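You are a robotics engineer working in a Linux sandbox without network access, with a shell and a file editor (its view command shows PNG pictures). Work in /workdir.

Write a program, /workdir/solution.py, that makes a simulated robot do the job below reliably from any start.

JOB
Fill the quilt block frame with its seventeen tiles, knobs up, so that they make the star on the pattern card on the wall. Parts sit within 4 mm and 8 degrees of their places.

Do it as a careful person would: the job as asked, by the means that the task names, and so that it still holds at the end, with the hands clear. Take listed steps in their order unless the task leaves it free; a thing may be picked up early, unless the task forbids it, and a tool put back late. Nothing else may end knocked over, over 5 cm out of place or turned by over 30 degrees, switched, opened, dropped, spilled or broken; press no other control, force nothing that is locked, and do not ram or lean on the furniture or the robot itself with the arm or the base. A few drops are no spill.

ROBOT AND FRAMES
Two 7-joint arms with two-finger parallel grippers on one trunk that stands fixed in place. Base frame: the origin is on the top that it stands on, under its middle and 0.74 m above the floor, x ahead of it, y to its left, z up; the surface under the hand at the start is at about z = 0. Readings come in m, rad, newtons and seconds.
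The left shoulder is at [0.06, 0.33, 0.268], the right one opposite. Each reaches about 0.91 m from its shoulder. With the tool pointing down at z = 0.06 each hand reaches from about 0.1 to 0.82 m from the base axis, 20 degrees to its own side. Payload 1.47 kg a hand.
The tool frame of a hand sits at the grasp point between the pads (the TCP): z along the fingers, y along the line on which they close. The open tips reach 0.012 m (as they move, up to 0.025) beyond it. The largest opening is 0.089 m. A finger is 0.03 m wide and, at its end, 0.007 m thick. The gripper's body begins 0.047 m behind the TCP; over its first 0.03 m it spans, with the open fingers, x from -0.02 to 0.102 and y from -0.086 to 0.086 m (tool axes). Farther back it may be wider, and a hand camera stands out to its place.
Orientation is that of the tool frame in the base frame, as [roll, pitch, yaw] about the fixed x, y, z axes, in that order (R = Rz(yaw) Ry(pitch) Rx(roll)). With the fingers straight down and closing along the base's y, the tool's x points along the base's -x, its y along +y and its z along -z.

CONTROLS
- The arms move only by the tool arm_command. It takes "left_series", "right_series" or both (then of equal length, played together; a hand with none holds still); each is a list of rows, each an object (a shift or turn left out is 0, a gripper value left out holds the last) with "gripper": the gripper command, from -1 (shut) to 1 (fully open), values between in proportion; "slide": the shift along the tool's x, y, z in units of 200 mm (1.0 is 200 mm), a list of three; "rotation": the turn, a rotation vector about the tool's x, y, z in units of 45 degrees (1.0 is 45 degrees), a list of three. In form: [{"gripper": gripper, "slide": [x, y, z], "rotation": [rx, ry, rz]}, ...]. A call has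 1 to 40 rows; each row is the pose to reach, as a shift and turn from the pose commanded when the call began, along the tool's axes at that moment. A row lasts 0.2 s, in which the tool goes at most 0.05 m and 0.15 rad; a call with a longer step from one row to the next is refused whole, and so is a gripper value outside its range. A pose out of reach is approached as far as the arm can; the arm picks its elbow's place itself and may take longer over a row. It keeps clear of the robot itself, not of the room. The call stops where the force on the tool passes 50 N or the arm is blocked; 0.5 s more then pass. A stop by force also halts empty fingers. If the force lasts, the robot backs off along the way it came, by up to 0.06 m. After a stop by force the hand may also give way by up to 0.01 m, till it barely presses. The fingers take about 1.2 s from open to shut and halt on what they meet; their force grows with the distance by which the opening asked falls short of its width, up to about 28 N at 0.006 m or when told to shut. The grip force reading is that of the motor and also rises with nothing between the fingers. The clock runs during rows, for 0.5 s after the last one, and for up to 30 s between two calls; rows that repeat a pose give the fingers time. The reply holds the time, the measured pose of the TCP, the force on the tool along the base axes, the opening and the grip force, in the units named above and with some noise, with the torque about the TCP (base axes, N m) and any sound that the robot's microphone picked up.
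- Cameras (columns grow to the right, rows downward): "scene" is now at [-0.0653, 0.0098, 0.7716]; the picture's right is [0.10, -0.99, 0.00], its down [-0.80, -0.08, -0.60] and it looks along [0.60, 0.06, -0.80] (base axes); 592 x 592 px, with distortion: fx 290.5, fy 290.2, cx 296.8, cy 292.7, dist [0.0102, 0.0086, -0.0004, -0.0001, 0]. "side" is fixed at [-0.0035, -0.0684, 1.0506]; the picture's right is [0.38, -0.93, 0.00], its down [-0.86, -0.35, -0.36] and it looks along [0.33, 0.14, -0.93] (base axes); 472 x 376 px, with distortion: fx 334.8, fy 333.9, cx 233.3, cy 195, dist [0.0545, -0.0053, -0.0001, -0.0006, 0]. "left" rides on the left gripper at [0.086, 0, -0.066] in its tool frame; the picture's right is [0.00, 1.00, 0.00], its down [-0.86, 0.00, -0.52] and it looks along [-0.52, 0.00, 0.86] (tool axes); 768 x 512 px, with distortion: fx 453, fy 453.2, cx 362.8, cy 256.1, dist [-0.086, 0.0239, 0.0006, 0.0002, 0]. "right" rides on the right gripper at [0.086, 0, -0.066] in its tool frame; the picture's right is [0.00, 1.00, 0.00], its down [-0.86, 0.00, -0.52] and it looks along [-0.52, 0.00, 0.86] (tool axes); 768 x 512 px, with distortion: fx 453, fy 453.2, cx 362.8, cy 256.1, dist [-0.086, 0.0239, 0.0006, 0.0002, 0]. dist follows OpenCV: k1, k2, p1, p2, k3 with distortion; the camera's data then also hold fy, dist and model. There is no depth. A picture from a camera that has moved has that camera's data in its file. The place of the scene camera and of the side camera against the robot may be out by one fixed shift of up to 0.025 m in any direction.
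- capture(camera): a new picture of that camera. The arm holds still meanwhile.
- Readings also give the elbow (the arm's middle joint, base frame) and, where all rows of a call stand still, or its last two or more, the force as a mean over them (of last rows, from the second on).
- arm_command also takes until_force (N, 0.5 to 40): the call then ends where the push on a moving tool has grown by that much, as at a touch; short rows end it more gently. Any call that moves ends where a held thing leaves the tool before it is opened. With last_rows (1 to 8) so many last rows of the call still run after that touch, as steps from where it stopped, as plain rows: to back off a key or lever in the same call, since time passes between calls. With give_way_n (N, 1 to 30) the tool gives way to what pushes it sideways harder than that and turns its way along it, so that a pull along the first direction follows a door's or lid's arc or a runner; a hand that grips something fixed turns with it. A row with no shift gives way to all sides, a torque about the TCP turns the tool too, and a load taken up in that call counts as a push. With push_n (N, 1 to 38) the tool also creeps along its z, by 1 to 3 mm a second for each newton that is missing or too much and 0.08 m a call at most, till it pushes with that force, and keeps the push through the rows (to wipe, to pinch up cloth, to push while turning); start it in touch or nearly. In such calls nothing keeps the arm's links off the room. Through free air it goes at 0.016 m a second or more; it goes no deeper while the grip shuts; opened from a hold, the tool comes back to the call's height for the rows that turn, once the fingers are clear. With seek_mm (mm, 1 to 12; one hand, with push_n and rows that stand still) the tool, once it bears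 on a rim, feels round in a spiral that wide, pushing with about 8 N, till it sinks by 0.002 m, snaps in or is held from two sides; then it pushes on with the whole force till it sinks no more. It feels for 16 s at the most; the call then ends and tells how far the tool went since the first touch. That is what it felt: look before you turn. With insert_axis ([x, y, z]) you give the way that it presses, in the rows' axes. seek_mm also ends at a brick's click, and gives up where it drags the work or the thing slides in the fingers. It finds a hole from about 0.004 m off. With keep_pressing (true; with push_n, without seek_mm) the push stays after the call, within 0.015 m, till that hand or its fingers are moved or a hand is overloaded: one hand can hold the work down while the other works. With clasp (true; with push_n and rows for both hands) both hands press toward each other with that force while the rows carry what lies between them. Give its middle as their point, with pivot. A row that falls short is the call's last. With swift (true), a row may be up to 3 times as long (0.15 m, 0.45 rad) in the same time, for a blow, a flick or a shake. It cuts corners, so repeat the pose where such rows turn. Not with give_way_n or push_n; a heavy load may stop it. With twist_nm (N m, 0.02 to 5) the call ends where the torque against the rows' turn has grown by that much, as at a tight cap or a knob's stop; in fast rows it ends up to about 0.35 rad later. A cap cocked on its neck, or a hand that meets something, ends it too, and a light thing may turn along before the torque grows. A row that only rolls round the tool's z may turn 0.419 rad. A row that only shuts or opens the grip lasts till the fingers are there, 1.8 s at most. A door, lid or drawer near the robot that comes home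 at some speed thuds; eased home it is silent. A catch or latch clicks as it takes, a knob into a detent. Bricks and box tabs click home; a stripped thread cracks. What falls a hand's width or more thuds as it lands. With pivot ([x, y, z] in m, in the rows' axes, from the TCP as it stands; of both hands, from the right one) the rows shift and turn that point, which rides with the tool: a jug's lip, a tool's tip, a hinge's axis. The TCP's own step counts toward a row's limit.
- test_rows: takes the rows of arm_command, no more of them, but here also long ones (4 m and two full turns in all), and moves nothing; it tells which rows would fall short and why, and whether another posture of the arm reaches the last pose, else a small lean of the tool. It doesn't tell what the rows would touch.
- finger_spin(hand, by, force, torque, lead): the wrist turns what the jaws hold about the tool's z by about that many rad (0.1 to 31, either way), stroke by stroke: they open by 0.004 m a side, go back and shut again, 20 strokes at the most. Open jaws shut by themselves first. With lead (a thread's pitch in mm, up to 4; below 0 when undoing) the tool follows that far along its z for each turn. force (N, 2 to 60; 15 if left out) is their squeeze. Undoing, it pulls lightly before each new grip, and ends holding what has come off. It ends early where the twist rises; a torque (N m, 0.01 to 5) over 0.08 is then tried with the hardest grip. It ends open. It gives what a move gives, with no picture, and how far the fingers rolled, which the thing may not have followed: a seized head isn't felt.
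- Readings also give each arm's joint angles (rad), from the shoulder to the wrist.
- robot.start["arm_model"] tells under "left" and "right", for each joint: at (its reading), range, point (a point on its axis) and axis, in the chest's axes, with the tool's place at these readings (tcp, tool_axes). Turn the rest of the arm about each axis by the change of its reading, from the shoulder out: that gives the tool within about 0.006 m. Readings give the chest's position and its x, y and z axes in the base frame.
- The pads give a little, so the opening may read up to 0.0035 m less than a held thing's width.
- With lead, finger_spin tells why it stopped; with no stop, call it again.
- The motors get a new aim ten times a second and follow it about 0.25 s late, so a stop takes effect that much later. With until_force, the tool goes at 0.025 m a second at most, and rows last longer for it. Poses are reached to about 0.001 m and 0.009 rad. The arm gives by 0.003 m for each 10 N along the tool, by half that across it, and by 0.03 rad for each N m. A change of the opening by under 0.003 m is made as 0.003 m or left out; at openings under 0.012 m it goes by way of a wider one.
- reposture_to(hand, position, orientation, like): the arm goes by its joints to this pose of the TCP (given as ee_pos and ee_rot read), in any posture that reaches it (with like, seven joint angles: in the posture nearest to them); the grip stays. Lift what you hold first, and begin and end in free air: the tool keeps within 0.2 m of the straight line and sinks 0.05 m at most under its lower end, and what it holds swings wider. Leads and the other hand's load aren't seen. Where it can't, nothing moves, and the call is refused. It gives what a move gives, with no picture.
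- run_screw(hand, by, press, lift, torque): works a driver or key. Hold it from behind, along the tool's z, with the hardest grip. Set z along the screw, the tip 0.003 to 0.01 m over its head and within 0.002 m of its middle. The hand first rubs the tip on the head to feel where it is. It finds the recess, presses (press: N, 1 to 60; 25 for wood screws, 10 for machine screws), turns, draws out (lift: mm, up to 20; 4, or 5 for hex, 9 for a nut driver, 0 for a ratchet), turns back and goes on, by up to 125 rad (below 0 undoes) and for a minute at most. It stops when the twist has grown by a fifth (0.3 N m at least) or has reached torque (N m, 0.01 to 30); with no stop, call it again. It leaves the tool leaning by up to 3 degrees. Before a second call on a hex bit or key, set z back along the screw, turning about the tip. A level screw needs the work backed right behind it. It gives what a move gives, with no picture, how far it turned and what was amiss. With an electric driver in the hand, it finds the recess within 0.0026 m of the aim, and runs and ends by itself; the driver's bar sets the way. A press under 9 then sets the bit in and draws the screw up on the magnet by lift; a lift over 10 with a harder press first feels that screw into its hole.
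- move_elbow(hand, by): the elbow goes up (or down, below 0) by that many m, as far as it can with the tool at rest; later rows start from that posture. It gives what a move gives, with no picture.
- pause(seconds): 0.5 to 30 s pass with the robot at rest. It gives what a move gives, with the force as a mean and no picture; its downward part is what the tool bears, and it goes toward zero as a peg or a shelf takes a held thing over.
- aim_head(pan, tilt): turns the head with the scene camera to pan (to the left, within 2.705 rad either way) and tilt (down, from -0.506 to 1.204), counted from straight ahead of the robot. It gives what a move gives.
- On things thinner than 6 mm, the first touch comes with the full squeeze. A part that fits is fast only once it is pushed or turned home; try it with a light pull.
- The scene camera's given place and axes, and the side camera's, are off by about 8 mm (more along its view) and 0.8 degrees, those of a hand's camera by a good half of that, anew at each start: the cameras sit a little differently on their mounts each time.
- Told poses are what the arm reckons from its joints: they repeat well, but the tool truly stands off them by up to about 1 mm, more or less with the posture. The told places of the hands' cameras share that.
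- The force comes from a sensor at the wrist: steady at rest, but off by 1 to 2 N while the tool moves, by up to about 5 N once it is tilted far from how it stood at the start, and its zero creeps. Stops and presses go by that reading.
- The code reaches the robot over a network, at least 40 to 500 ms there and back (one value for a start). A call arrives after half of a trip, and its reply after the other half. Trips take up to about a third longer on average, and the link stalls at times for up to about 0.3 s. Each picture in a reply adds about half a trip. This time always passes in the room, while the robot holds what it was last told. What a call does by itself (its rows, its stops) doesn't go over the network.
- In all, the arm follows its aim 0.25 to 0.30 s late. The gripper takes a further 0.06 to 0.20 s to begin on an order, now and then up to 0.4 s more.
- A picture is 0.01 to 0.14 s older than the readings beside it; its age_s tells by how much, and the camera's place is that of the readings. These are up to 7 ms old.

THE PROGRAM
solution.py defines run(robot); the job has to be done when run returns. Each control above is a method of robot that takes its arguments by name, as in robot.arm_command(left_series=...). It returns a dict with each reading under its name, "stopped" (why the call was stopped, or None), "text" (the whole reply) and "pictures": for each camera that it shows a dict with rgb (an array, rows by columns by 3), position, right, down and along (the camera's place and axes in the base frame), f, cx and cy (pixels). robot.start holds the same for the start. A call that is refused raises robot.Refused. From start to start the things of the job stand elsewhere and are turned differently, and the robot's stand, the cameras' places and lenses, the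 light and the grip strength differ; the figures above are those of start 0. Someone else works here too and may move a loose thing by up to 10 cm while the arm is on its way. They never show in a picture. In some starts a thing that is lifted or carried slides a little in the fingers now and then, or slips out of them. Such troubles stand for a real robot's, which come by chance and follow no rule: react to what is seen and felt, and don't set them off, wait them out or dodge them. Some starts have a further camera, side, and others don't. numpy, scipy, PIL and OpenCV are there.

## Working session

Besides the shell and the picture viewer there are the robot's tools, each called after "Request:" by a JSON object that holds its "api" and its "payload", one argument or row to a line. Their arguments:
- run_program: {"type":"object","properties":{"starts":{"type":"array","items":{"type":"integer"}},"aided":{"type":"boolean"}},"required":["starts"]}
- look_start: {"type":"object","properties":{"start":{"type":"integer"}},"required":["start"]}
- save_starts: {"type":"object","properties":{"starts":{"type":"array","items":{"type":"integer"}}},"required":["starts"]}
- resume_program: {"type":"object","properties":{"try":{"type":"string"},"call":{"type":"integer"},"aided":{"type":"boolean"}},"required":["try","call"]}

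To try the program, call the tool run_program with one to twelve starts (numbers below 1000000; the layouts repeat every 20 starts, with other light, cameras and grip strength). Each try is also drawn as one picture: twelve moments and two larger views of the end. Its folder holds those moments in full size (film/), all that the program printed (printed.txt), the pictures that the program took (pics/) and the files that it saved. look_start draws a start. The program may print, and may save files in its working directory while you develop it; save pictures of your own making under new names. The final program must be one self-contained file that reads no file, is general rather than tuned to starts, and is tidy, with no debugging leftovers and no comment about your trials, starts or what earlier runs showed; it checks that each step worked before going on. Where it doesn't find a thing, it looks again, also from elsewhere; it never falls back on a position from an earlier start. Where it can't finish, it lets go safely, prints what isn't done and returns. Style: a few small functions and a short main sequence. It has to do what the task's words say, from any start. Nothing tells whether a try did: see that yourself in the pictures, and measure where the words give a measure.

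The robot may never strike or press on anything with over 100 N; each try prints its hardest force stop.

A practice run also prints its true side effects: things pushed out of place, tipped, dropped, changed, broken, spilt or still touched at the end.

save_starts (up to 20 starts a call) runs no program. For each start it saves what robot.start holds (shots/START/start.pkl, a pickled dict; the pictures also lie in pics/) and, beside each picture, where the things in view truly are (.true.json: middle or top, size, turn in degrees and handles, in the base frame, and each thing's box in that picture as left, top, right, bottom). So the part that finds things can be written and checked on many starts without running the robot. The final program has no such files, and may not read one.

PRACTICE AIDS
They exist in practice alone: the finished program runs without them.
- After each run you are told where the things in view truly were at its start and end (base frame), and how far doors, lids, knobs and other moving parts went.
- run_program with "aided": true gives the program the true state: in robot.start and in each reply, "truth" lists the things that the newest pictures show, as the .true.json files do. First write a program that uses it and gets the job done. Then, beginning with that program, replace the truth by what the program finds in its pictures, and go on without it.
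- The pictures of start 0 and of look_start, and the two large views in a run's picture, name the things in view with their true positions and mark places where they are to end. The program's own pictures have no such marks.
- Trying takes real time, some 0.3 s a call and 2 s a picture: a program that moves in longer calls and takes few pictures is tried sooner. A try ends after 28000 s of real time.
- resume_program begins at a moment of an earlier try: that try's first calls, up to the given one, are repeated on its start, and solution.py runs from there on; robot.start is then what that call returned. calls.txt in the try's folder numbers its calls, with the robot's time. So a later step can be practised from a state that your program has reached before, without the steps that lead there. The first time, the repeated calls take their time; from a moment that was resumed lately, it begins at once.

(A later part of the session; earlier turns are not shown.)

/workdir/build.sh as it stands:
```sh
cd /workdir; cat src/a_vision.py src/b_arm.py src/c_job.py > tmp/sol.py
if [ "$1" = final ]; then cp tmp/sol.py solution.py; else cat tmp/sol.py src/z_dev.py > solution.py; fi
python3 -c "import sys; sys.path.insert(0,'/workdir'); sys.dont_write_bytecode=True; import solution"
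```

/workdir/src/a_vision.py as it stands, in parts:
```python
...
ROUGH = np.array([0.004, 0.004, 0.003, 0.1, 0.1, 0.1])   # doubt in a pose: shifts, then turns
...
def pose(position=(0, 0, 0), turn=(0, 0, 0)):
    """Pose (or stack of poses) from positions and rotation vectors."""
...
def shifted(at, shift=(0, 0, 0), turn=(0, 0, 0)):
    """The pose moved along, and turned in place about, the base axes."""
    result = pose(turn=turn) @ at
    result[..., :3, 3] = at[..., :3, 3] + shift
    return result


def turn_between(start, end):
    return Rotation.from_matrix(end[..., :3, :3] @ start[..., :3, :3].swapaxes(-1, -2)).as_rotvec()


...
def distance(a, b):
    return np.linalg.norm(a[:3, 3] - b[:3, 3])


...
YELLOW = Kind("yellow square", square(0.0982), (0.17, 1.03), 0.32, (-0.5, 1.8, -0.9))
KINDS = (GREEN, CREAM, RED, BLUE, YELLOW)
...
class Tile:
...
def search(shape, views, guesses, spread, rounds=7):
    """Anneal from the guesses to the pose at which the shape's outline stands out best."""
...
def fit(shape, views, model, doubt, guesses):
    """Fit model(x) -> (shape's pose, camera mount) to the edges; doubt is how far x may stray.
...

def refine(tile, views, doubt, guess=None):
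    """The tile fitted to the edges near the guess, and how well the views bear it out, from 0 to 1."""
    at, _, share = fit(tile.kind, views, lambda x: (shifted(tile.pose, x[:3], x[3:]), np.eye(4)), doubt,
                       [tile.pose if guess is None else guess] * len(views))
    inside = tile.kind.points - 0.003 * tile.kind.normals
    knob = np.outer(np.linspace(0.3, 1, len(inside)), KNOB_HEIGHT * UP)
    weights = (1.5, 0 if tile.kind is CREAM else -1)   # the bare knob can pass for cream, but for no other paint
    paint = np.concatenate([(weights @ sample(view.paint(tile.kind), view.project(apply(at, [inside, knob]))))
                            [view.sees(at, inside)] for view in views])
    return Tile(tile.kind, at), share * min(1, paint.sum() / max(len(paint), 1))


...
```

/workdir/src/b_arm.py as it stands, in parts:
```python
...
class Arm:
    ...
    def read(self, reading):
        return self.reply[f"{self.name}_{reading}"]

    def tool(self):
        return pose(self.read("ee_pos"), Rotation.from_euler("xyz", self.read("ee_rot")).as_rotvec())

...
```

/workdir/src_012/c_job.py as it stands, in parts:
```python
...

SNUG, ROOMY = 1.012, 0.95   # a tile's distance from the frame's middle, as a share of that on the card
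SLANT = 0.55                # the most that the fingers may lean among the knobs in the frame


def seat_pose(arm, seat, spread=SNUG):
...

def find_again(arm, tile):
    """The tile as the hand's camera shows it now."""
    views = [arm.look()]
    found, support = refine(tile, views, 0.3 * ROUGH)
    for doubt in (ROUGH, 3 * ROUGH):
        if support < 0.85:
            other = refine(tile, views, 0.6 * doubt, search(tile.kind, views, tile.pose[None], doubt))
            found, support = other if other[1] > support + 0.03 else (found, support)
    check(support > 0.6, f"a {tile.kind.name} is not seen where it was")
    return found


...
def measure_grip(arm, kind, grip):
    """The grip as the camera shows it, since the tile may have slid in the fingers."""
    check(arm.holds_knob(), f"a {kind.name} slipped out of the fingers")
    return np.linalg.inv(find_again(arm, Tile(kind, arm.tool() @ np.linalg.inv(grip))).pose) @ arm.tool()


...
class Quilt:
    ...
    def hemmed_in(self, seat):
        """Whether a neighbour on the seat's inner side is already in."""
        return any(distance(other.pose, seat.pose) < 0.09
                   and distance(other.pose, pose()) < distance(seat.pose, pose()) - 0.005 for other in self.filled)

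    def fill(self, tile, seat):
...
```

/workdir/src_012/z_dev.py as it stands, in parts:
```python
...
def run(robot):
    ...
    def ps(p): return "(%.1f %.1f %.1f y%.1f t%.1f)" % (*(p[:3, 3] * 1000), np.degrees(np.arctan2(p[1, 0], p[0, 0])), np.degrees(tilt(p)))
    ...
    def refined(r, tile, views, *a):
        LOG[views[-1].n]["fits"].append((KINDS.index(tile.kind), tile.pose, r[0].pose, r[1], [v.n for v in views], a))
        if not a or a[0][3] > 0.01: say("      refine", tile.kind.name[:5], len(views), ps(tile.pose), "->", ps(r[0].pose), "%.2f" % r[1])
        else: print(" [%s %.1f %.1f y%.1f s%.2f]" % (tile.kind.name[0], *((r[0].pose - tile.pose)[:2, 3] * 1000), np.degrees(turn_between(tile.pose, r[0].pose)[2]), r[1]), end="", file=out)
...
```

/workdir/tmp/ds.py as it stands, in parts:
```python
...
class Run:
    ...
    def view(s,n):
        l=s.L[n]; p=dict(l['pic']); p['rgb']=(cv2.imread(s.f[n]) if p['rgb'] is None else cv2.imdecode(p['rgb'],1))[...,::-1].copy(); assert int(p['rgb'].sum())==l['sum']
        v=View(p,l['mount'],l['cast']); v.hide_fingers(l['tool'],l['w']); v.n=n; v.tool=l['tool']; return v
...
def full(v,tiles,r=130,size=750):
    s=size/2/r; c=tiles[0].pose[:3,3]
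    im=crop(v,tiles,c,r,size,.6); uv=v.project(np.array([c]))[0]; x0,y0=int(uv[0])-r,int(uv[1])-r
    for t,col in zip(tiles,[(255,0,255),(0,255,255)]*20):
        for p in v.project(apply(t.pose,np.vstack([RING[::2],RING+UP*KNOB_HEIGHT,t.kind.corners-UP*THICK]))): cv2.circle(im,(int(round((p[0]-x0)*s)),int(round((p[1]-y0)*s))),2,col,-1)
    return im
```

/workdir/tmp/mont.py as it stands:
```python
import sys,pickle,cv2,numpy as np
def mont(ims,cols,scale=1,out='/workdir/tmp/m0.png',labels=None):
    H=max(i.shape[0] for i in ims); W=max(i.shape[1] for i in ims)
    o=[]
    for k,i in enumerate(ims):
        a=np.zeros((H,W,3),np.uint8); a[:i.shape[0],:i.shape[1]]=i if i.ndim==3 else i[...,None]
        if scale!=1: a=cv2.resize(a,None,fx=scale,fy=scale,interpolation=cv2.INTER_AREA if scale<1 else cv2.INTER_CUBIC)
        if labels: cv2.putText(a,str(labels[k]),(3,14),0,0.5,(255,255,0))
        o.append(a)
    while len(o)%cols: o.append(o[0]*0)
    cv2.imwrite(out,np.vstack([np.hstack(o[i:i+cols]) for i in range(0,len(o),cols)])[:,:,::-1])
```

View /workdir/tmp/m0.png

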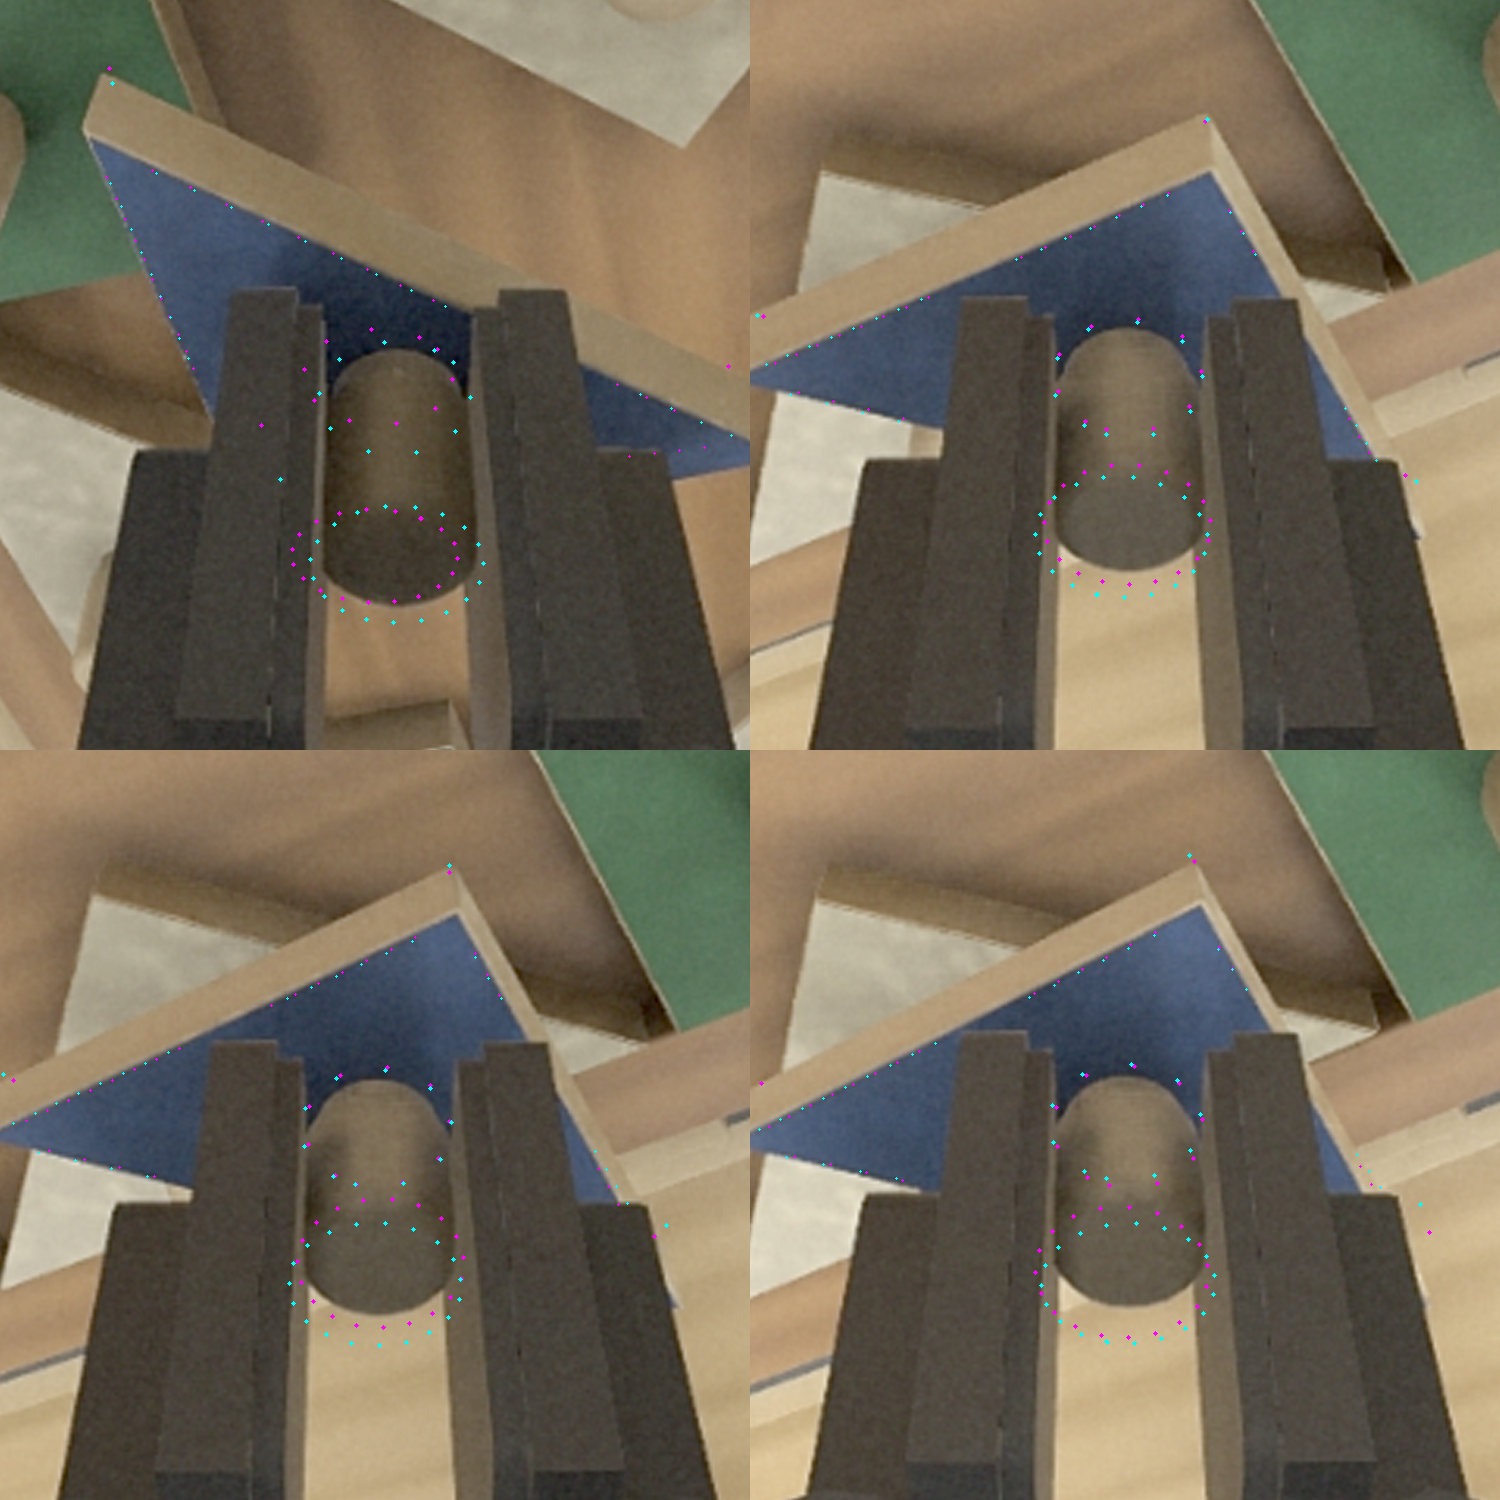

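```bash
cd /workdir/tmp; cat > x4.py <<'E'
import re,glob,numpy as np
num=r'\((\S+) (\S+) (\S+) y(\S+) t(\S+)\)'
for d in sorted(glob.glob('../runs/009_*')+glob.glob('../runs/012_*')):
    L=open(d+'/out.txt').read().split('\n'); look=None
    for i,l in enumerate(L):
        if ' look ' in l: look=l.split()[-1]
        if 'PICK' in l: kind=l.split()[2]
        if 'HELD' in l:
            a,b=np.array(re.findall(num,l),float); dd=b-a; dd[3]=(dd[3]+180)%360-180
            st=[m for m in L[i+1:i+4] if 'stopped' in m]
            z=float(re.findall(num,st[0])[0][2]) if st else np.nan
            if np.abs(dd[:3]).max()>1.5 or np.abs(dd[3:]).max()>2: print(d[-11:],look,kind,a,np.round(dd,1),'stop z-first grip',round(z-a[2]-26.3,1))
E
python3 x4.py
```

```text
009_start27 90 yellow [ -0.  -0.  27. -30.   0.] [ 0.2  0.1 -0.3 -0.2  2.2] stop z-first grip 6.3
009_start27 91 yellow [ -0.  -0.  27. -30.   0.] [-0.1 -0.3 -1.2  0.5  3.8] stop z-first grip 6.0
009_start27 92 yellow [ -0.  -0.  27. -30.   0.] [ 0.  -0.7 -1.3  0.4  4. ] stop z-first grip 7.6
009_start27 93 yellow [ -0.  -0.  27. -30.   0.] [ 0.  -0.5 -1.3  0.7  4.3] stop z-first grip 8.4
009_start27 111 yellow [-0. -0. 27. 60.  0.] [ 0.6 -0.2 -0.5  0.6  4.3] stop z-first grip -0.0
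009_start29 74 yellow [-0. -0. 27. 60.  0.] [ 0.   0.  -0.8  0.6  4.2] stop z-first grip 8.0
009_start29 75 yellow [-0. -0. 27. 60.  0.] [-0.1 -0.1 -0.5  1.1  3.1] stop z-first grip 5.6
009_start29 76 yellow [-0. -0. 27. 60.  0.] [-0.3  0.  -0.6  2.   7.2] stop z-first grip 7.6
009_start29 77 yellow [-0. -0. 27. 60.  0.] [-0.4  0.  -0.5  2.1  8.8] stop z-first grip 7.5
009_start30 37 cream [ -0.  -0.  27. -30.   0.] [-1.7  0.3 -0.5 -0.5  0.6] stop z-first grip -0.8
009_start31 75 cream [  8.6  -0.   30.4 180.   28.6] [-0.8 -0.4 -0.4  1.9 -6.3] stop z-first grip 1.1
009_start32 62 cream [-0. -0. 27. 45.  0.] [0.6 1.8 0.1 0.  1.7] stop z-first grip 1.6
009_start33 108 yellow [ -0.  -0.  27. -30.   0.] [ 0.5 -0.1  0.1 -0.4  3.7] stop z-first grip 7.3
009_start33 109 yellow [ -0.  -0.  27. -30.   0.] [ 0.8  0.   0.  -0.4  7.9] stop z-first grip 0.3
009_start35 40 cream [ 5.3 -0.  28.3 15.7 17.2] [ 0.   2.8 -2.6 -2.6 -3.3] stop z-first grip 0.8
012_start41 58 blue [ -0.  -0.  27. 150.   0.] [ 1.1 -0.8  1.4 -1.8  3.5] stop z-first grip 9.6
012_start41 59 blue [ -0.  -0.  27. 150.   0.] [ 1.3 -0.4  0.9 -1.8  2.2] stop z-first grip 4.0
012_start51 46 cream [  8.6  -0.   30.4 180.   28.6] [ 0.4 -0.2  2.7  0.9 -5.6] stop z-first grip 4.4
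012_start51 49 blue [  7.   -0.   28.3 -62.   22.9] [ 0.8 -0.1  0.   2.8 -0.1] stop z-first grip 2.4
012_start51 52 blue [ -0.  -0.  27. -45.   0.] [-0.3 -1.4  0.  -3.5  1. ] stop z-first grip 0.9
012_start51 58 blue [   0.   -0.   27. -135.    0.] [ 0.3  0.2  0.2 -3.2  2.2] stop z-first grip 1.2
012_start54 85 cream [  0.  -0.  27. 165.   0.] [-1.6  0.4  0.1  0.3  0.4] stop z-first grip 0.4
012_start56 46 cream [  0.   -0.   29.2 -60.    0. ] [0.4 1.  0.  2.7 0.9] stop z-first grip 0.3
012_start57 87 blue [  -0.   -0.   27. -165.    0.] [1.  0.1 2.1 1.6 2.6] stop z-first grip 13.0
012_start57 88 blue [  -0.   -0.   27. -165.    0.] [ 0.9 -0.3  1.9  0.8  2.4] stop z-first grip 13.0
012_start58 55 blue [   0.   -0.   27. -135.    0.] [ 0.1  0.2  0.2 -3.6  2.4] stop z-first grip 10.4
012_start58 56 blue [   0.   -0.   27. -135.    0.] [ 0.2 -0.1  0.1 -4.6  3.2] stop z-first grip 1.7
012_start58 59 blue [  0.  -0.  27. 135.   0.] [ 0.4 -0.6  0.2 -3.3  2.3] stop z-first grip 2.0
```

```bash
cd /workdir/tmp; cat > x3.py <<'E'
from ds import *
ims=[]
for a in sys.argv[1:]:
    r,n=a.split(':'); R=Run(r.replace('/','_start')); n=int(n)
    k,a,b,s,ns,_=R.L[n]['fits'][-1]; v=R.view(n); T=Tile(KINDS[k],a)
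    rel=np.linalg.inv(v.tool); print(r,n,s,((rel@b)-(rel@a))[:3,3]*1e3,np.degrees(turn_between(rel@a,rel@b)))
    ims.append(full(v,[Tile(KINDS[k],b),T],150,600))
mont(ims,3,1)
E
python3 x3.py 012/58:55 012/58:59 012/51:52 012/51:58 012/41:58 012/41:59
```

```text
012/58 55 1.0 [0.06 0.2  0.17] [ 2.4   0.08 -3.59]
012/58 59 1.0 [ 0.38 -0.59  0.23] [ 2.28 -0.26 -3.28]
012/51 52 0.8571428571428571 [-0.33 -1.43  0.02] [ 0.72 -0.75 -3.53]
012/51 58 1.0 [0.31 0.2  0.17] [ 2.22  0.05 -3.22]
012/41 58 1.0 [ 1.11 -0.77  1.44] [ 3.38  0.72 -1.82]
012/41 59 1.0 [ 1.31 -0.44  0.94] [ 2.15  0.13 -1.87]
```

View /workdir/tmp/m0.png

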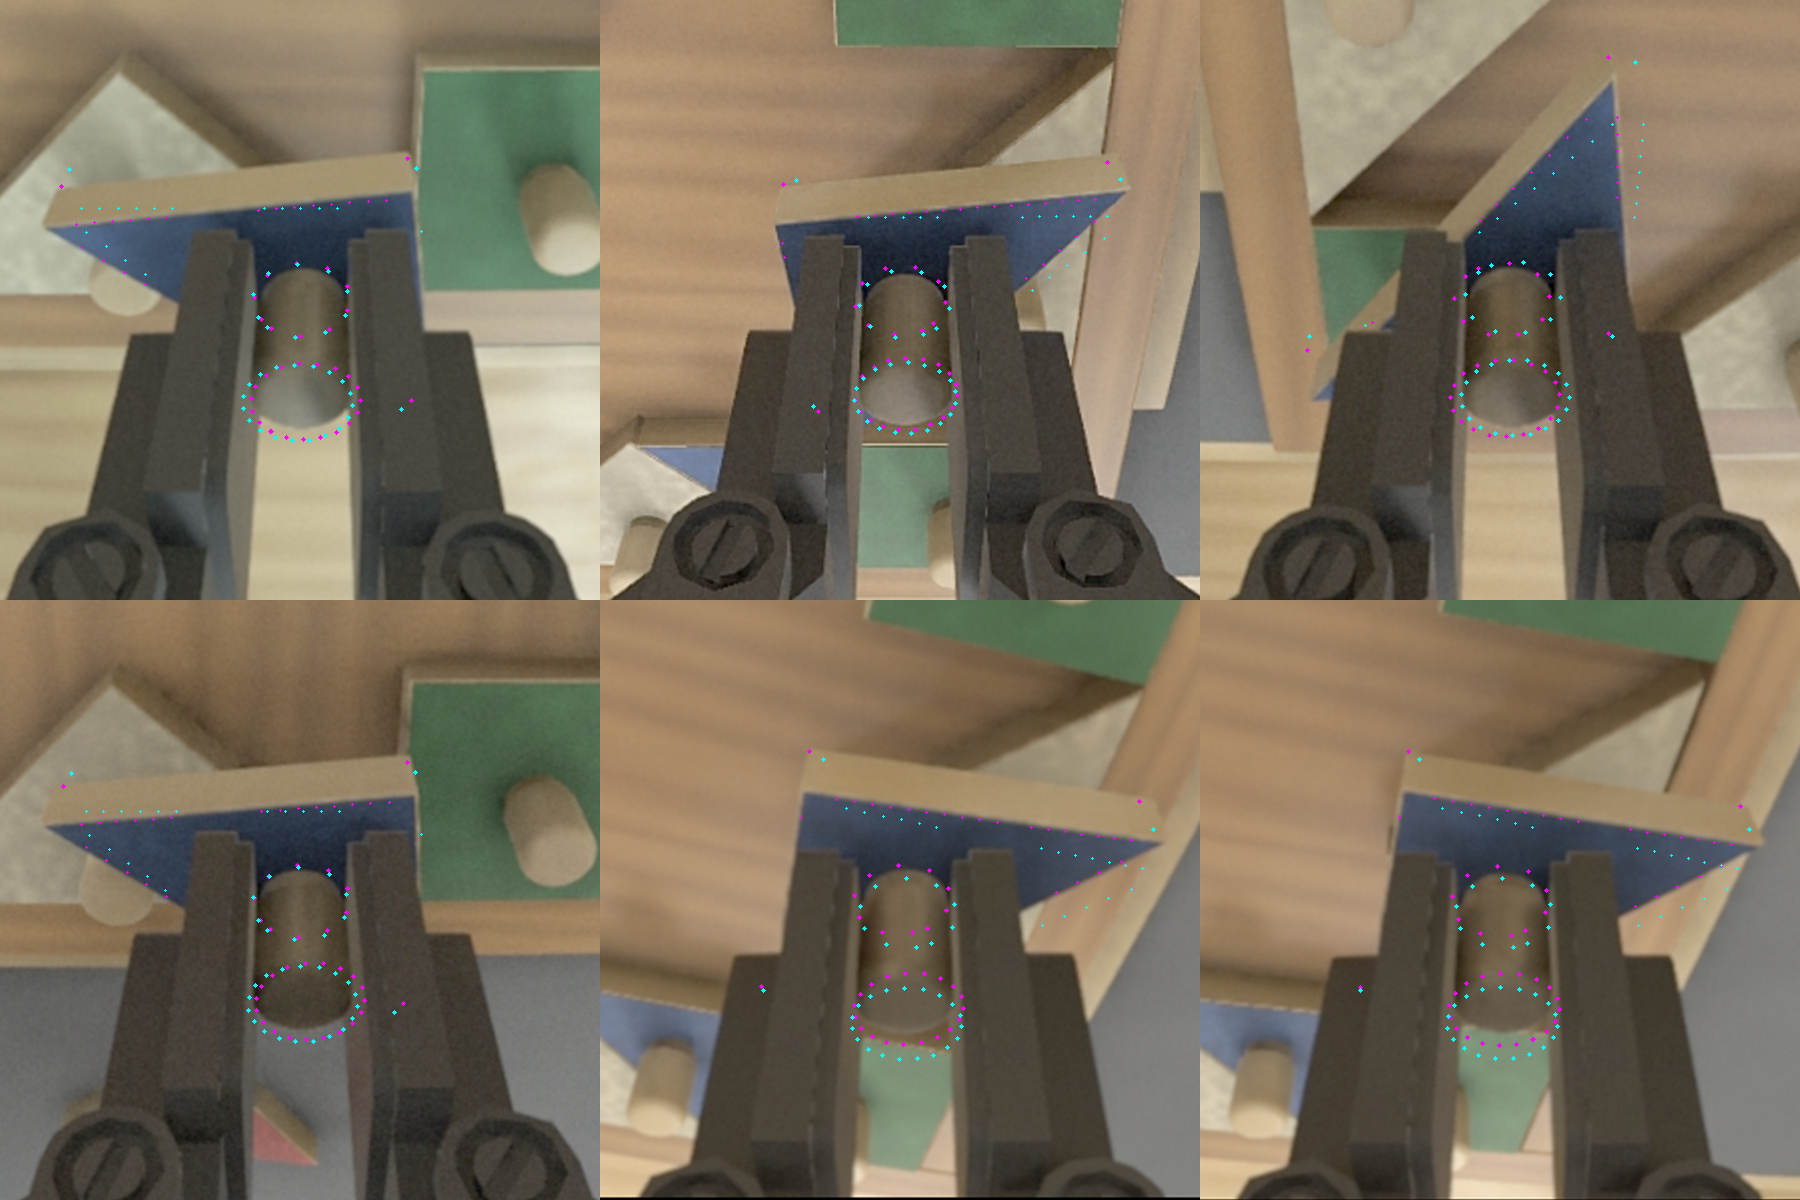

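```bash
cd /workdir/tmp; cat > x5.py <<'E'
from ds import *
import re,os
num=r'\((\S+) (\S+) (\S+) y(\S+) t(\S+)\)'
C=[]
for d in sorted(glob.glob('../runs/009_*')+glob.glob('../runs/012_*')):
    L=open(d+'/out.txt').read().split('\n'); look=None
    for i,l in enumerate(L):
        if ' look ' in l: look=int(l.split()[-1])
        if 'HELD' in l:
            a,b=np.array(re.findall(num,l),float)
            st=[m for m in L[i+1:i+4] if 'stopped' in m]
            z=float(re.findall(num,st[0])[0][2]) if st else np.nan
            C.append((d[-11:],look,z-a[2]-26.3))
def ref2(tile,views,doubt,axes,guess=None):
    at,_,sh=fit(tile.kind,views,lambda x:(shifted(tile.pose,axes@x[:3],axes@x[3:]),np.eye(4)),doubt,[tile.pose if guess is None else guess])
    return at,sh
def one(c):
    r,n,z=c; R=Run(r); v=R.view(n); k,a,_,_,_,_=R.L[n]['fits'][0]; T=Tile(KINDS[k],a)
    b=max(R.L[n]['fits'],key=lambda f:f[3])[2]
    axes=np.column_stack([np.cross(v.tool[:3,1],a[:3,2]),v.tool[:3,1],a[:3,2]])
    out=[]
    def rel(b,s): return np.r_[(b-a)[:3,3]@axes*1e3,np.degrees(turn_between(a,b)@axes),s]
    out.append(rel(b,max(f[3] for f in R.L[n]['fits'])))
    for D in DS: out.append(rel(*ref2(T,[v],np.array(D),axes,b)))
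    return np.array(out),k
DS=[(.001,.0006,.003,.008,.04,.08),(.0007,.0005,.004,.006,.03,.1)]
if __name__=='__main__':
    import multiprocessing as mp; cv2.setNumThreads(1)
    with mp.Pool(2) as p: O=p.map(one,C,20)
    K=np.array([o[1] for o in O]); O=np.array([o[0] for o in O]); Z=np.array([c[2] for c in C]); pickle.dump((C,K,O),open('x5.pkl','wb'))
    ok=Z<5
    for k in range(5):
        for j in range(O.shape[1]):
            m=ok&(K==k); print(KINDS[k].name[:5],j,m.sum(),'mean',O[m,j].mean(0),'sd',O[m,j].std(0),'zres %.2f'%np.std(Z[m]+O[m,j,2]),'raw %.2f'%Z[m].std())
    for c,k,o in zip(C,K,O):
        if k<4 and (np.abs(o[:,:3]).max()>2 or np.abs(o[:,3:6]).max()>3): print(c[0],c[1],KINDS[k].name[0],'%.1f'%c[2],*np.round(o,1))
E
export OMP_NUM_THREADS=1 OPENBLAS_NUM_THREADS=1; python3 x5.py
```

```text
green 0 80 mean [-0.06  0.06 -0.08  0.04  0.02 -0.01  1.  ] sd [0.4  0.41 0.33 0.36 0.37 0.18 0.02] zres 0.37 raw 0.58
green 1 80 mean [-0.02  0.05 -0.09  0.   -0.03 -0.02  1.  ] sd [0.37 0.39 0.53 0.1  0.42 0.21 0.  ] zres 0.34 raw 0.58
green 2 80 mean [-0.01  0.05 -0.08 -0.   -0.06 -0.03  1.  ] sd [0.29 0.38 0.54 0.07 0.42 0.22 0.  ] zres 0.35 raw 0.58
cream 0 80 mean [ 0.18  0.2   0.03  0.02 -0.4  -0.05  0.97] sd [0.55 0.51 0.52 0.39 1.09 0.57 0.04] zres 0.75 raw 0.91
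cream 1 80 mean [ 0.14  0.12  0.09 -0.01 -0.38 -0.1   0.97] sd [0.38 0.33 0.76 0.07 1.13 0.57 0.04] zres 0.67 raw 0.91
cream 2 80 mean [ 0.08  0.1   0.12 -0.01 -0.3  -0.11  0.97] sd [0.26 0.3  0.89 0.04 1.04 0.59 0.04] zres 0.76 raw 0.91
red t 0 80 mean [-0.23  0.09 -0.02  0.01 -0.19 -0.    1.  ] sd [0.4  0.32 0.24 0.18 0.29 0.22 0.01] zres 0.61 raw 0.70
red t 1 80 mean [-0.14  0.07 -0.17  0.   -0.26 -0.05  1.  ] sd [0.18 0.23 0.68 0.01 0.42 0.39 0.01] zres 0.69 raw 0.70
red t 2 80 mean [-0.08  0.05 -0.27 -0.   -0.19 -0.08  1.  ] sd [0.11 0.2  0.79 0.01 0.33 0.44 0.02] zres 0.77 raw 0.70
blue  0 81 mean [-0.22 -0.01 -0.13 -0.06 -0.1   0.2   0.99] sd [0.42 0.38 0.27 0.61 0.41 0.92 0.03] zres 0.69 raw 0.80
blue  1 81 mean [-0.05  0.02 -0.36  0.   -0.12  0.36  1.  ] sd [0.19 0.25 0.66 0.02 0.59 1.67 0.01] zres 0.69 raw 0.80
blue  2 81 mean [-0.02  0.02 -0.39  0.   -0.11  0.37  1.  ] sd [0.11 0.22 0.74 0.01 0.45 1.71 0.01] zres 0.74 raw 0.80
yello 0 20 mean [-0.27  0.21  0.41  0.03 -0.03  0.03  0.99] sd [0.42 0.33 0.41 0.25 2.05 0.19 0.03] zres 0.36 raw 0.62
yello 1 20 mean [-0.29  0.2   0.47  0.03  0.01  0.03  1.  ] sd [0.39 0.32 0.51 0.17 2.   0.19 0.01] zres 0.37 raw 0.62
yello 2 20 mean [-0.28  0.2   0.46  0.03  0.01  0.02  1.  ] sd [0.37 0.32 0.54 0.13 1.86 0.18 0.01] zres 0.39 raw 0.62
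009_start31 75 c 1.1 [ 0.5 -0.4  0.8 -0.6 -6.4 -1.8  1. ] [ 0.3 -0.2  0.9 -0.2 -6.7 -1.6  1. ] [ 0.  -0.2  1.  -0.1 -6.2 -1.4  1. ]
009_start32 56 c -1.3 [ 1.   0.5  0.4 -0.5  0.4 -0.   1. ] [ 0.3  0.   1.9 -0.1 -0.1 -0.1  1. ] [ 0.1 -0.   2.1 -0.  -0.  -0.1  1. ]
009_start32 62 c 1.6 [-0.6  1.8 -0.1  1.3 -1.   0.   1. ] [ 0.2  1.2 -2.1  0.1 -1.3 -0.4  0.9] [ 0.4  0.7 -3.8  0.1  0.3 -0.9  0.9]
009_start35 40 c 0.8 [-0.7  2.8  2.5  1.2 -3.4  2.4  0.8] [ 0.5  0.3  0.2  0.  -0.4 -0.3  0.8] [ 0.2  0.3  0.3  0.  -0.2 -0.5  0.8]
012_start41 58 b 9.6 [-1.1 -0.8 -1.4 -3.4  0.7  1.8  1. ] [ 0.1 -0.3 -3.1 -0.1  0.9  4.4  1. ] [ 0.1 -0.3 -3.1 -0.   0.6  4.6  1. ]
012_start41 59 b 4.0 [-1.3 -0.4 -0.9 -2.2  0.1  1.9  1. ] [-0.  -0.1 -2.6 -0.1  0.3  3.6  1. ] [ 0.1 -0.1 -2.7 -0.   0.2  3.7  1. ]
012_start51 46 c 4.4 [ 1.  -0.2 -2.5 -0.4 -5.7 -0.9  1. ] [ 0.4 -0.1 -2.2 -0.1 -5.3 -0.6  1. ] [ 0.1 -0.1 -2.  -0.1 -4.8 -0.5  1. ]
012_start51 49 b 2.4 [-0.7 -0.1 -0.3  0.3 -0.1 -2.8  1. ] [-0.1 -0.2 -0.6 -0.  -0.6 -3.5  1. ] [-0.1 -0.2 -0.7 -0.  -0.5 -3.4  1. ]
012_start51 52 b 0.9 [ 0.3 -1.4 -0.  -0.7 -0.8  3.5  0.9] [ 0.2 -0.2  0.2 -0.  -0.1  7.2  1. ] [ 0.1 -0.2  0.4 -0.   0.   7.5  1. ]
012_start51 58 b 1.2 [-0.3  0.2 -0.2 -2.2  0.1  3.2  1. ] [ 0.   0.1 -0.7 -0.   0.2  5.4  1. ] [ 0.   0.1 -0.8 -0.   0.2  5.5  1. ]
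012_start54 91 b 0.8 [-1.  -0.2 -0.3  0.1 -0.5  0.1  1. ] [-0.4 -0.2 -1.6  0.  -0.6  0.4  1. ] [-0.2 -0.1 -2.1  0.  -0.3  0.6  1. ]
012_start56 46 c 0.3 [-0.4  1.   0.   0.5  0.7 -2.7  1. ] [-0.8  0.7  1.   0.   0.6 -3.   1. ] [-0.6  0.7  1.   0.   0.1 -3.1  1. ]
012_start56 67 r 1.7 [-1.1  0.3 -0.3  0.1 -0.5 -0.2  1. ] [-0.4  0.2 -2.  -0.  -0.5 -0.5  1. ] [-0.1  0.1 -2.6 -0.  -0.2 -0.5  1. ]
012_start57 87 b 13.0 [-1.   0.1 -2.1  2.4 -1.2 -1.6  1. ] [-0.  -0.  -3.9  0.  -0.2 -2.4  1. ] [ 0.1  0.  -4.1  0.  -0.1 -2.4  1. ]
012_start57 88 b 13.0 [-0.9 -0.3 -1.9  1.1 -2.1 -0.7  0.9] [-0.2 -0.3 -3.3  0.  -1.4 -0.9  0.9] [-0.1 -0.2 -3.5 -0.  -0.9 -0.6  0.9]
012_start57 89 b 12.5 [-1.5 -0.6 -0.7 -0.1 -1.   0.9  0.9] [-0.6 -0.5 -2.1 -0.  -1.5  1.2  0.9] [-0.3 -0.4 -2.6 -0.  -1.   1.4  0.9]
012_start58 55 b 10.4 [-0.1  0.2 -0.2 -2.4  0.1  3.6  1. ] [ 0.2  0.2 -0.8 -0.   0.4  6.4  1. ] [ 0.2  0.2 -0.7 -0.   0.3  6.5  1. ]
012_start58 56 b 1.7 [-0.2 -0.1 -0.1 -3.2  0.   4.6  0.9] [ 0.   0.1 -0.7 -0.1  0.2  8.5  1. ] [ 0.   0.1 -0.7 -0.   0.2  8.6  1. ]
012_start58 59 b 2.0 [-0.4 -0.6 -0.2 -2.3 -0.3  3.3  1. ] [-0.  -0.1 -0.3 -0.   0.   6.6  1. ] [ 0.  -0.1 -0.3 -0.   0.   6.7  1. ]
012_start59 67 r 0.9 [-1.3  0.4 -0.5 -0.1 -0.1  0.   1. ] [-0.3  0.4 -1.9 -0.  -0.1  0.1  1. ] [-0.1  0.4 -2.2 -0.  -0.1  0.1  1. ]
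```

```bash
cd /workdir && python3 - <<'E'
def sub(p,a,b):
    s=open(p).read(); assert s.count(a)==1,(p,a,s.count(a)); open(p,'w').write(s.replace(a,b))
A,B,C='src/a_vision.py','src/b_arm.py','src/c_job.py'
sub(A,'''def refine(tile, views, doubt, guess=None):
    """The tile fitted to the edges near the guess, and how well the views bear it out, from 0 to 1."""
    at, _, share = fit(tile.kind, views, lambda x: (shifted(tile.pose, x[:3], x[3:]), np.eye(4)), doubt,
                       [tile.pose if guess is None else guess] * len(views))
''','''def refine(tile, views, doubt, axes=np.eye(3), guess=None):
    """The tile fitted to the edges near the guess, and how well the views bear it out, from 0 to 1."""
    def model(x):
        return shifted(tile.pose, axes @ x[:3], axes @ x[3:]), np.eye(4)

    guesses = [tile.pose if guess is None else guess] * len(views)
    at, _, share = fit(tile.kind, views, model, doubt, guesses)
''')
sub(C,'''def find_again(arm, tile):
    """The tile as the hand's camera shows it now."""
    views = [arm.look()]
    found, support = refine(tile, views, 0.3 * ROUGH)
    for doubt in (ROUGH, 3 * ROUGH):
        if support < 0.85:
            other = refine(tile, views, 0.6 * doubt, search(tile.kind, views, tile.pose[None], doubt))
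''','''def find_again(arm, tile, doubt=0.3 * ROUGH):
    """The tile as the hand's camera shows it now; doubt runs along the pads, across them and up the knob."""
    views = [arm.look()]
    across, knob = arm.tool()[:3, 1], tile.pose[:3, 2]
    axes = np.column_stack([np.cross(across, knob), across, knob])
    found, support = refine(tile, views, doubt, axes)
    for wider in (1, 3):
        if support < 0.88:
            guess = search(tile.kind, views, tile.pose[None], wider * ROUGH)
            other = refine(tile, views, 2 * wider * doubt, axes, guess)
''')
sub(C,'''    return np.linalg.inv(find_again(arm, Tile(kind, arm.tool() @ np.linalg.inv(grip))).pose) @ arm.tool()
''','''    held = find_again(arm, Tile(kind, arm.tool() @ np.linalg.inv(grip)), SLIDE)
    return np.linalg.inv(held.pose) @ arm.tool()
''')
sub(C,'''SNUG, ROOMY = 1.012, 0.95 ''','''SNUG, ROOMY = 1.012, 0.92 ''')
sub(C,'''among the knobs in the frame
''','''among the knobs in the frame
SLIDE = np.array([0.001, 0.0006, 0.003, 0.008, 0.04, 0.08])   # doubt in the pose of a held tile
''')
sub(C,'''        """Whether a neighbour on the seat's inner side is already in."""
        return any(distance(other.pose, seat.pose) < 0.09
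                   and distance(other.pose, pose()) < distance(seat.pose, pose()) - 0.005 for other in self.filled)
''','''        """Whether there is no room on the seat's inner side from which a tile could slide home."""
        inner = distance(seat.pose, pose()) - 0.005
        return seat.kind is YELLOW or any(
            distance(other.pose, seat.pose) < 0.09 and distance(other.pose, pose()) < inner for other in self.filled)
''')
sub('src/z_dev.py','if not a or a[0][3] > 0.01:','if not a or a[0][4] > 0.01:')
E
sh build.sh; cd tmp; cat > x6.py <<'E'
from x5 import *
class A:
    def __init__(s,v): s.v=v
    def look(s): return s.v
    def tool(s): return s.v.tool
def two(c):
    r,n,z=c; R=Run(r); v=R.view(n); k,a,_,_,_,_=R.L[n]['fits'][0]
    axes=np.column_stack([np.cross(v.tool[:3,1],a[:3,2]),v.tool[:3,1],a[:3,2]])
    try: b=find_again(A(v),Tile(KINDS[k],a),SLIDE).pose
    except Setback: print('LOST',c); b=a
    return np.r_[(b-a)[:3,3]@axes*1e3,np.degrees(turn_between(a,b)@axes)]
if __name__=='__main__':
    import multiprocessing as mp; cv2.setNumThreads(1)
    C,K,O=pickle.load(open('x5.pkl','rb'))
    with mp.Pool(2) as p: N=np.array(p.map(two,C,20))
    for c,k,o,n in zip(C,K,O,N):
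        if np.abs(o[1,:6]-n).max()>.6: print(c,k,o[1],n)
E
export OMP_NUM_THREADS=1 OPENBLAS_NUM_THREADS=1; python3 x6.py
```

```text
('009_start27', 91, np.float64(5.9999999999999964)) 4 [ 0.26  0.05  0.75 -0.06 -6.34 -0.8   1.  ] [ 0.19 -0.09  0.96  0.15 -5.36 -0.74]
('009_start27', 92, np.float64(7.599999999999998)) 4 [ 0.22 -0.27  0.7  -0.06 -6.99 -0.74  1.  ] [ 0.11 -0.46  0.98  0.2  -5.74 -0.68]
('009_start29', 76, np.float64(7.599999999999998)) 4 [ 0.18 -0.16  0.95  0.   -6.19 -1.7   0.94] [ 0.06 -0.28  1.15  0.16 -5.33 -1.65]
('009_start35', 40, np.float64(0.7999999999999972)) 1 [ 0.46  0.35  0.24  0.02 -0.4  -0.31  0.78] [-0.46  2.39  2.12  0.63 -3.15  1.49]
('012_start41', 37, np.float64(0.09999999999999787)) 1 [ 0.3   0.41  0.65 -0.02  0.75  0.46  0.88] [ 0.53 -1.04 -4.84 -0.22  6.74 -1.6 ]
('012_start57', 88, np.float64(12.999999999999996)) 3 [-0.15 -0.26 -3.29  0.   -1.36 -0.87  0.88] [ 0.82 -0.28 -4.17 -0.05 -3.71 -1.47]
```

```bash
cd /workdir/tmp; cat > x7.py <<'E'
from x6 import *
import sol
_r=refine
ims=[]
for r,n in (('009_start35',40),('012_start41',37),('012_start57',88)):
    R=Run(r); v=R.view(n); k,a,_,_,_,_=R.L[n]['fits'][0]; T=[]
    def rf(*a): o=_r(*a); T.append(o[0]); print(r,ps(o[0].pose),o[1]); return o
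    sol.refine=rf
    b=find_again(A(v),Tile(KINDS[k],a),SLIDE); ims.append(full(v,[b,T[0]],190,620))
mont(ims,3,1)
E
python3 x7.py
```

```text
009_start35 (341.1 128.9 69.8 y89.9 t0.4) 0.775
009_start35 (342.8 130.3 71.6 y91.7 t3.3) 0.8378378378378378
009_start35 (343.5 133.0 73.5 y92.3 t3.2) 0.8648648648648649
012_start41 (418.3 -99.0 71.1 y0.7 t1.1) 0.8333333333333334
012_start41 (419.6 -98.6 66.5 y-1.0 t6.2) 0.8571428571428571
012_start41 (419.8 -99.6 67.6 y-1.2 t7.9) 0.7857142857142857
012_start57 (276.0 19.6 69.3 y135.7 t2.4) 0.875
012_start57 (275.2 20.1 68.4 y135.2 t3.5) 1.0
```

View /workdir/tmp/m0.png

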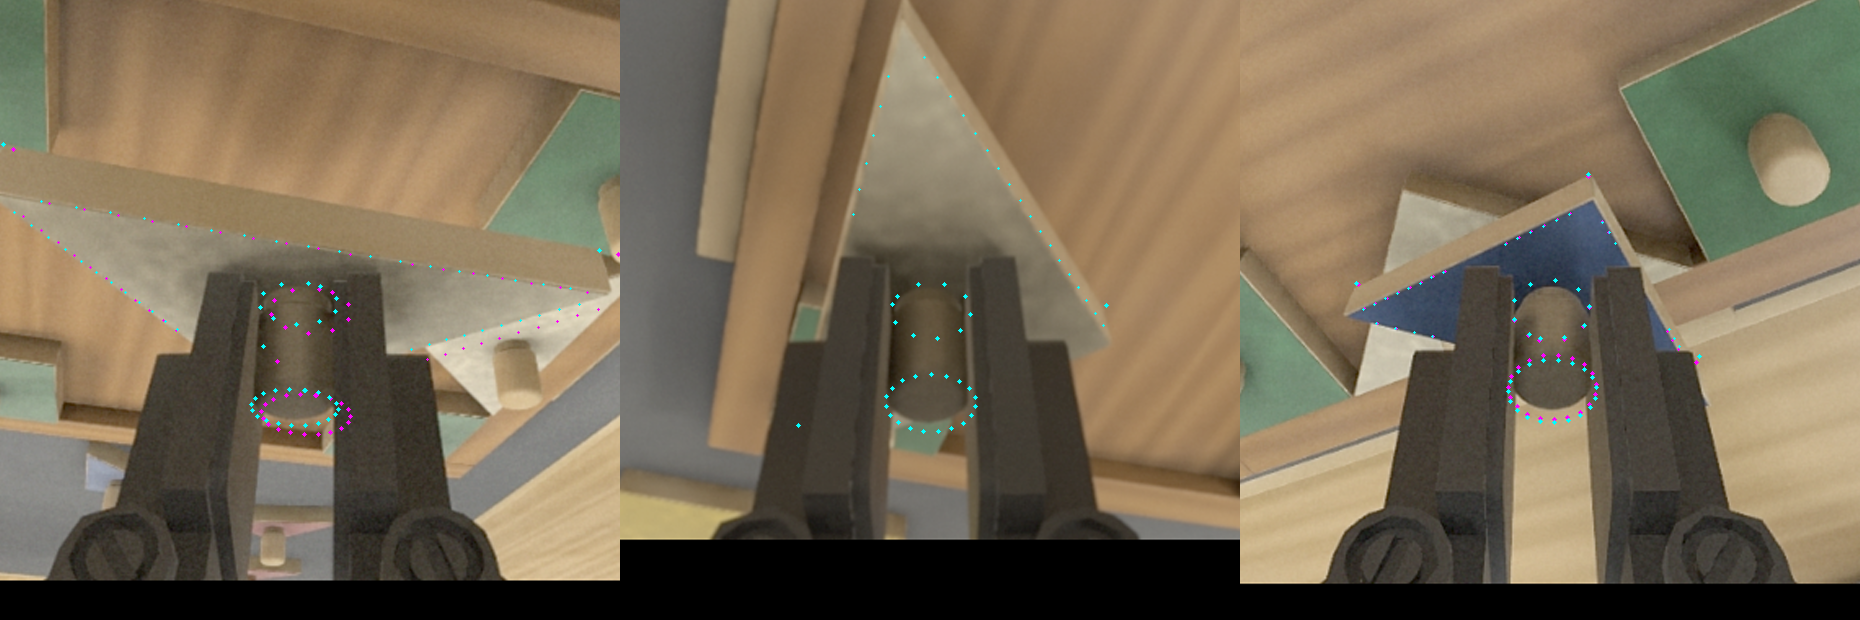

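```bash
cd /workdir; sed -i 's/other\[1\] > support + 0.03/other[1] > support + 0.1/' src/c_job.py; sh build.sh; cd tmp; export OMP_NUM_THREADS=1 OPENBLAS_NUM_THREADS=1; python3 x6.py
```

```text
('009_start27', 91, np.float64(5.9999999999999964)) 4 [ 0.26  0.05  0.75 -0.06 -6.34 -0.8   1.  ] [ 0.19 -0.09  0.96  0.15 -5.36 -0.74]
('009_start27', 92, np.float64(7.599999999999998)) 4 [ 0.22 -0.27  0.7  -0.06 -6.99 -0.74  1.  ] [ 0.11 -0.46  0.98  0.2  -5.74 -0.68]
('009_start29', 76, np.float64(7.599999999999998)) 4 [ 0.18 -0.16  0.95  0.   -6.19 -1.7   0.94] [ 0.06 -0.28  1.15  0.16 -5.33 -1.65]
('012_start57', 88, np.float64(12.999999999999996)) 3 [-0.15 -0.26 -3.29  0.   -1.36 -0.87  0.88] [ 0.82 -0.28 -4.17 -0.05 -3.71 -1.47]
```

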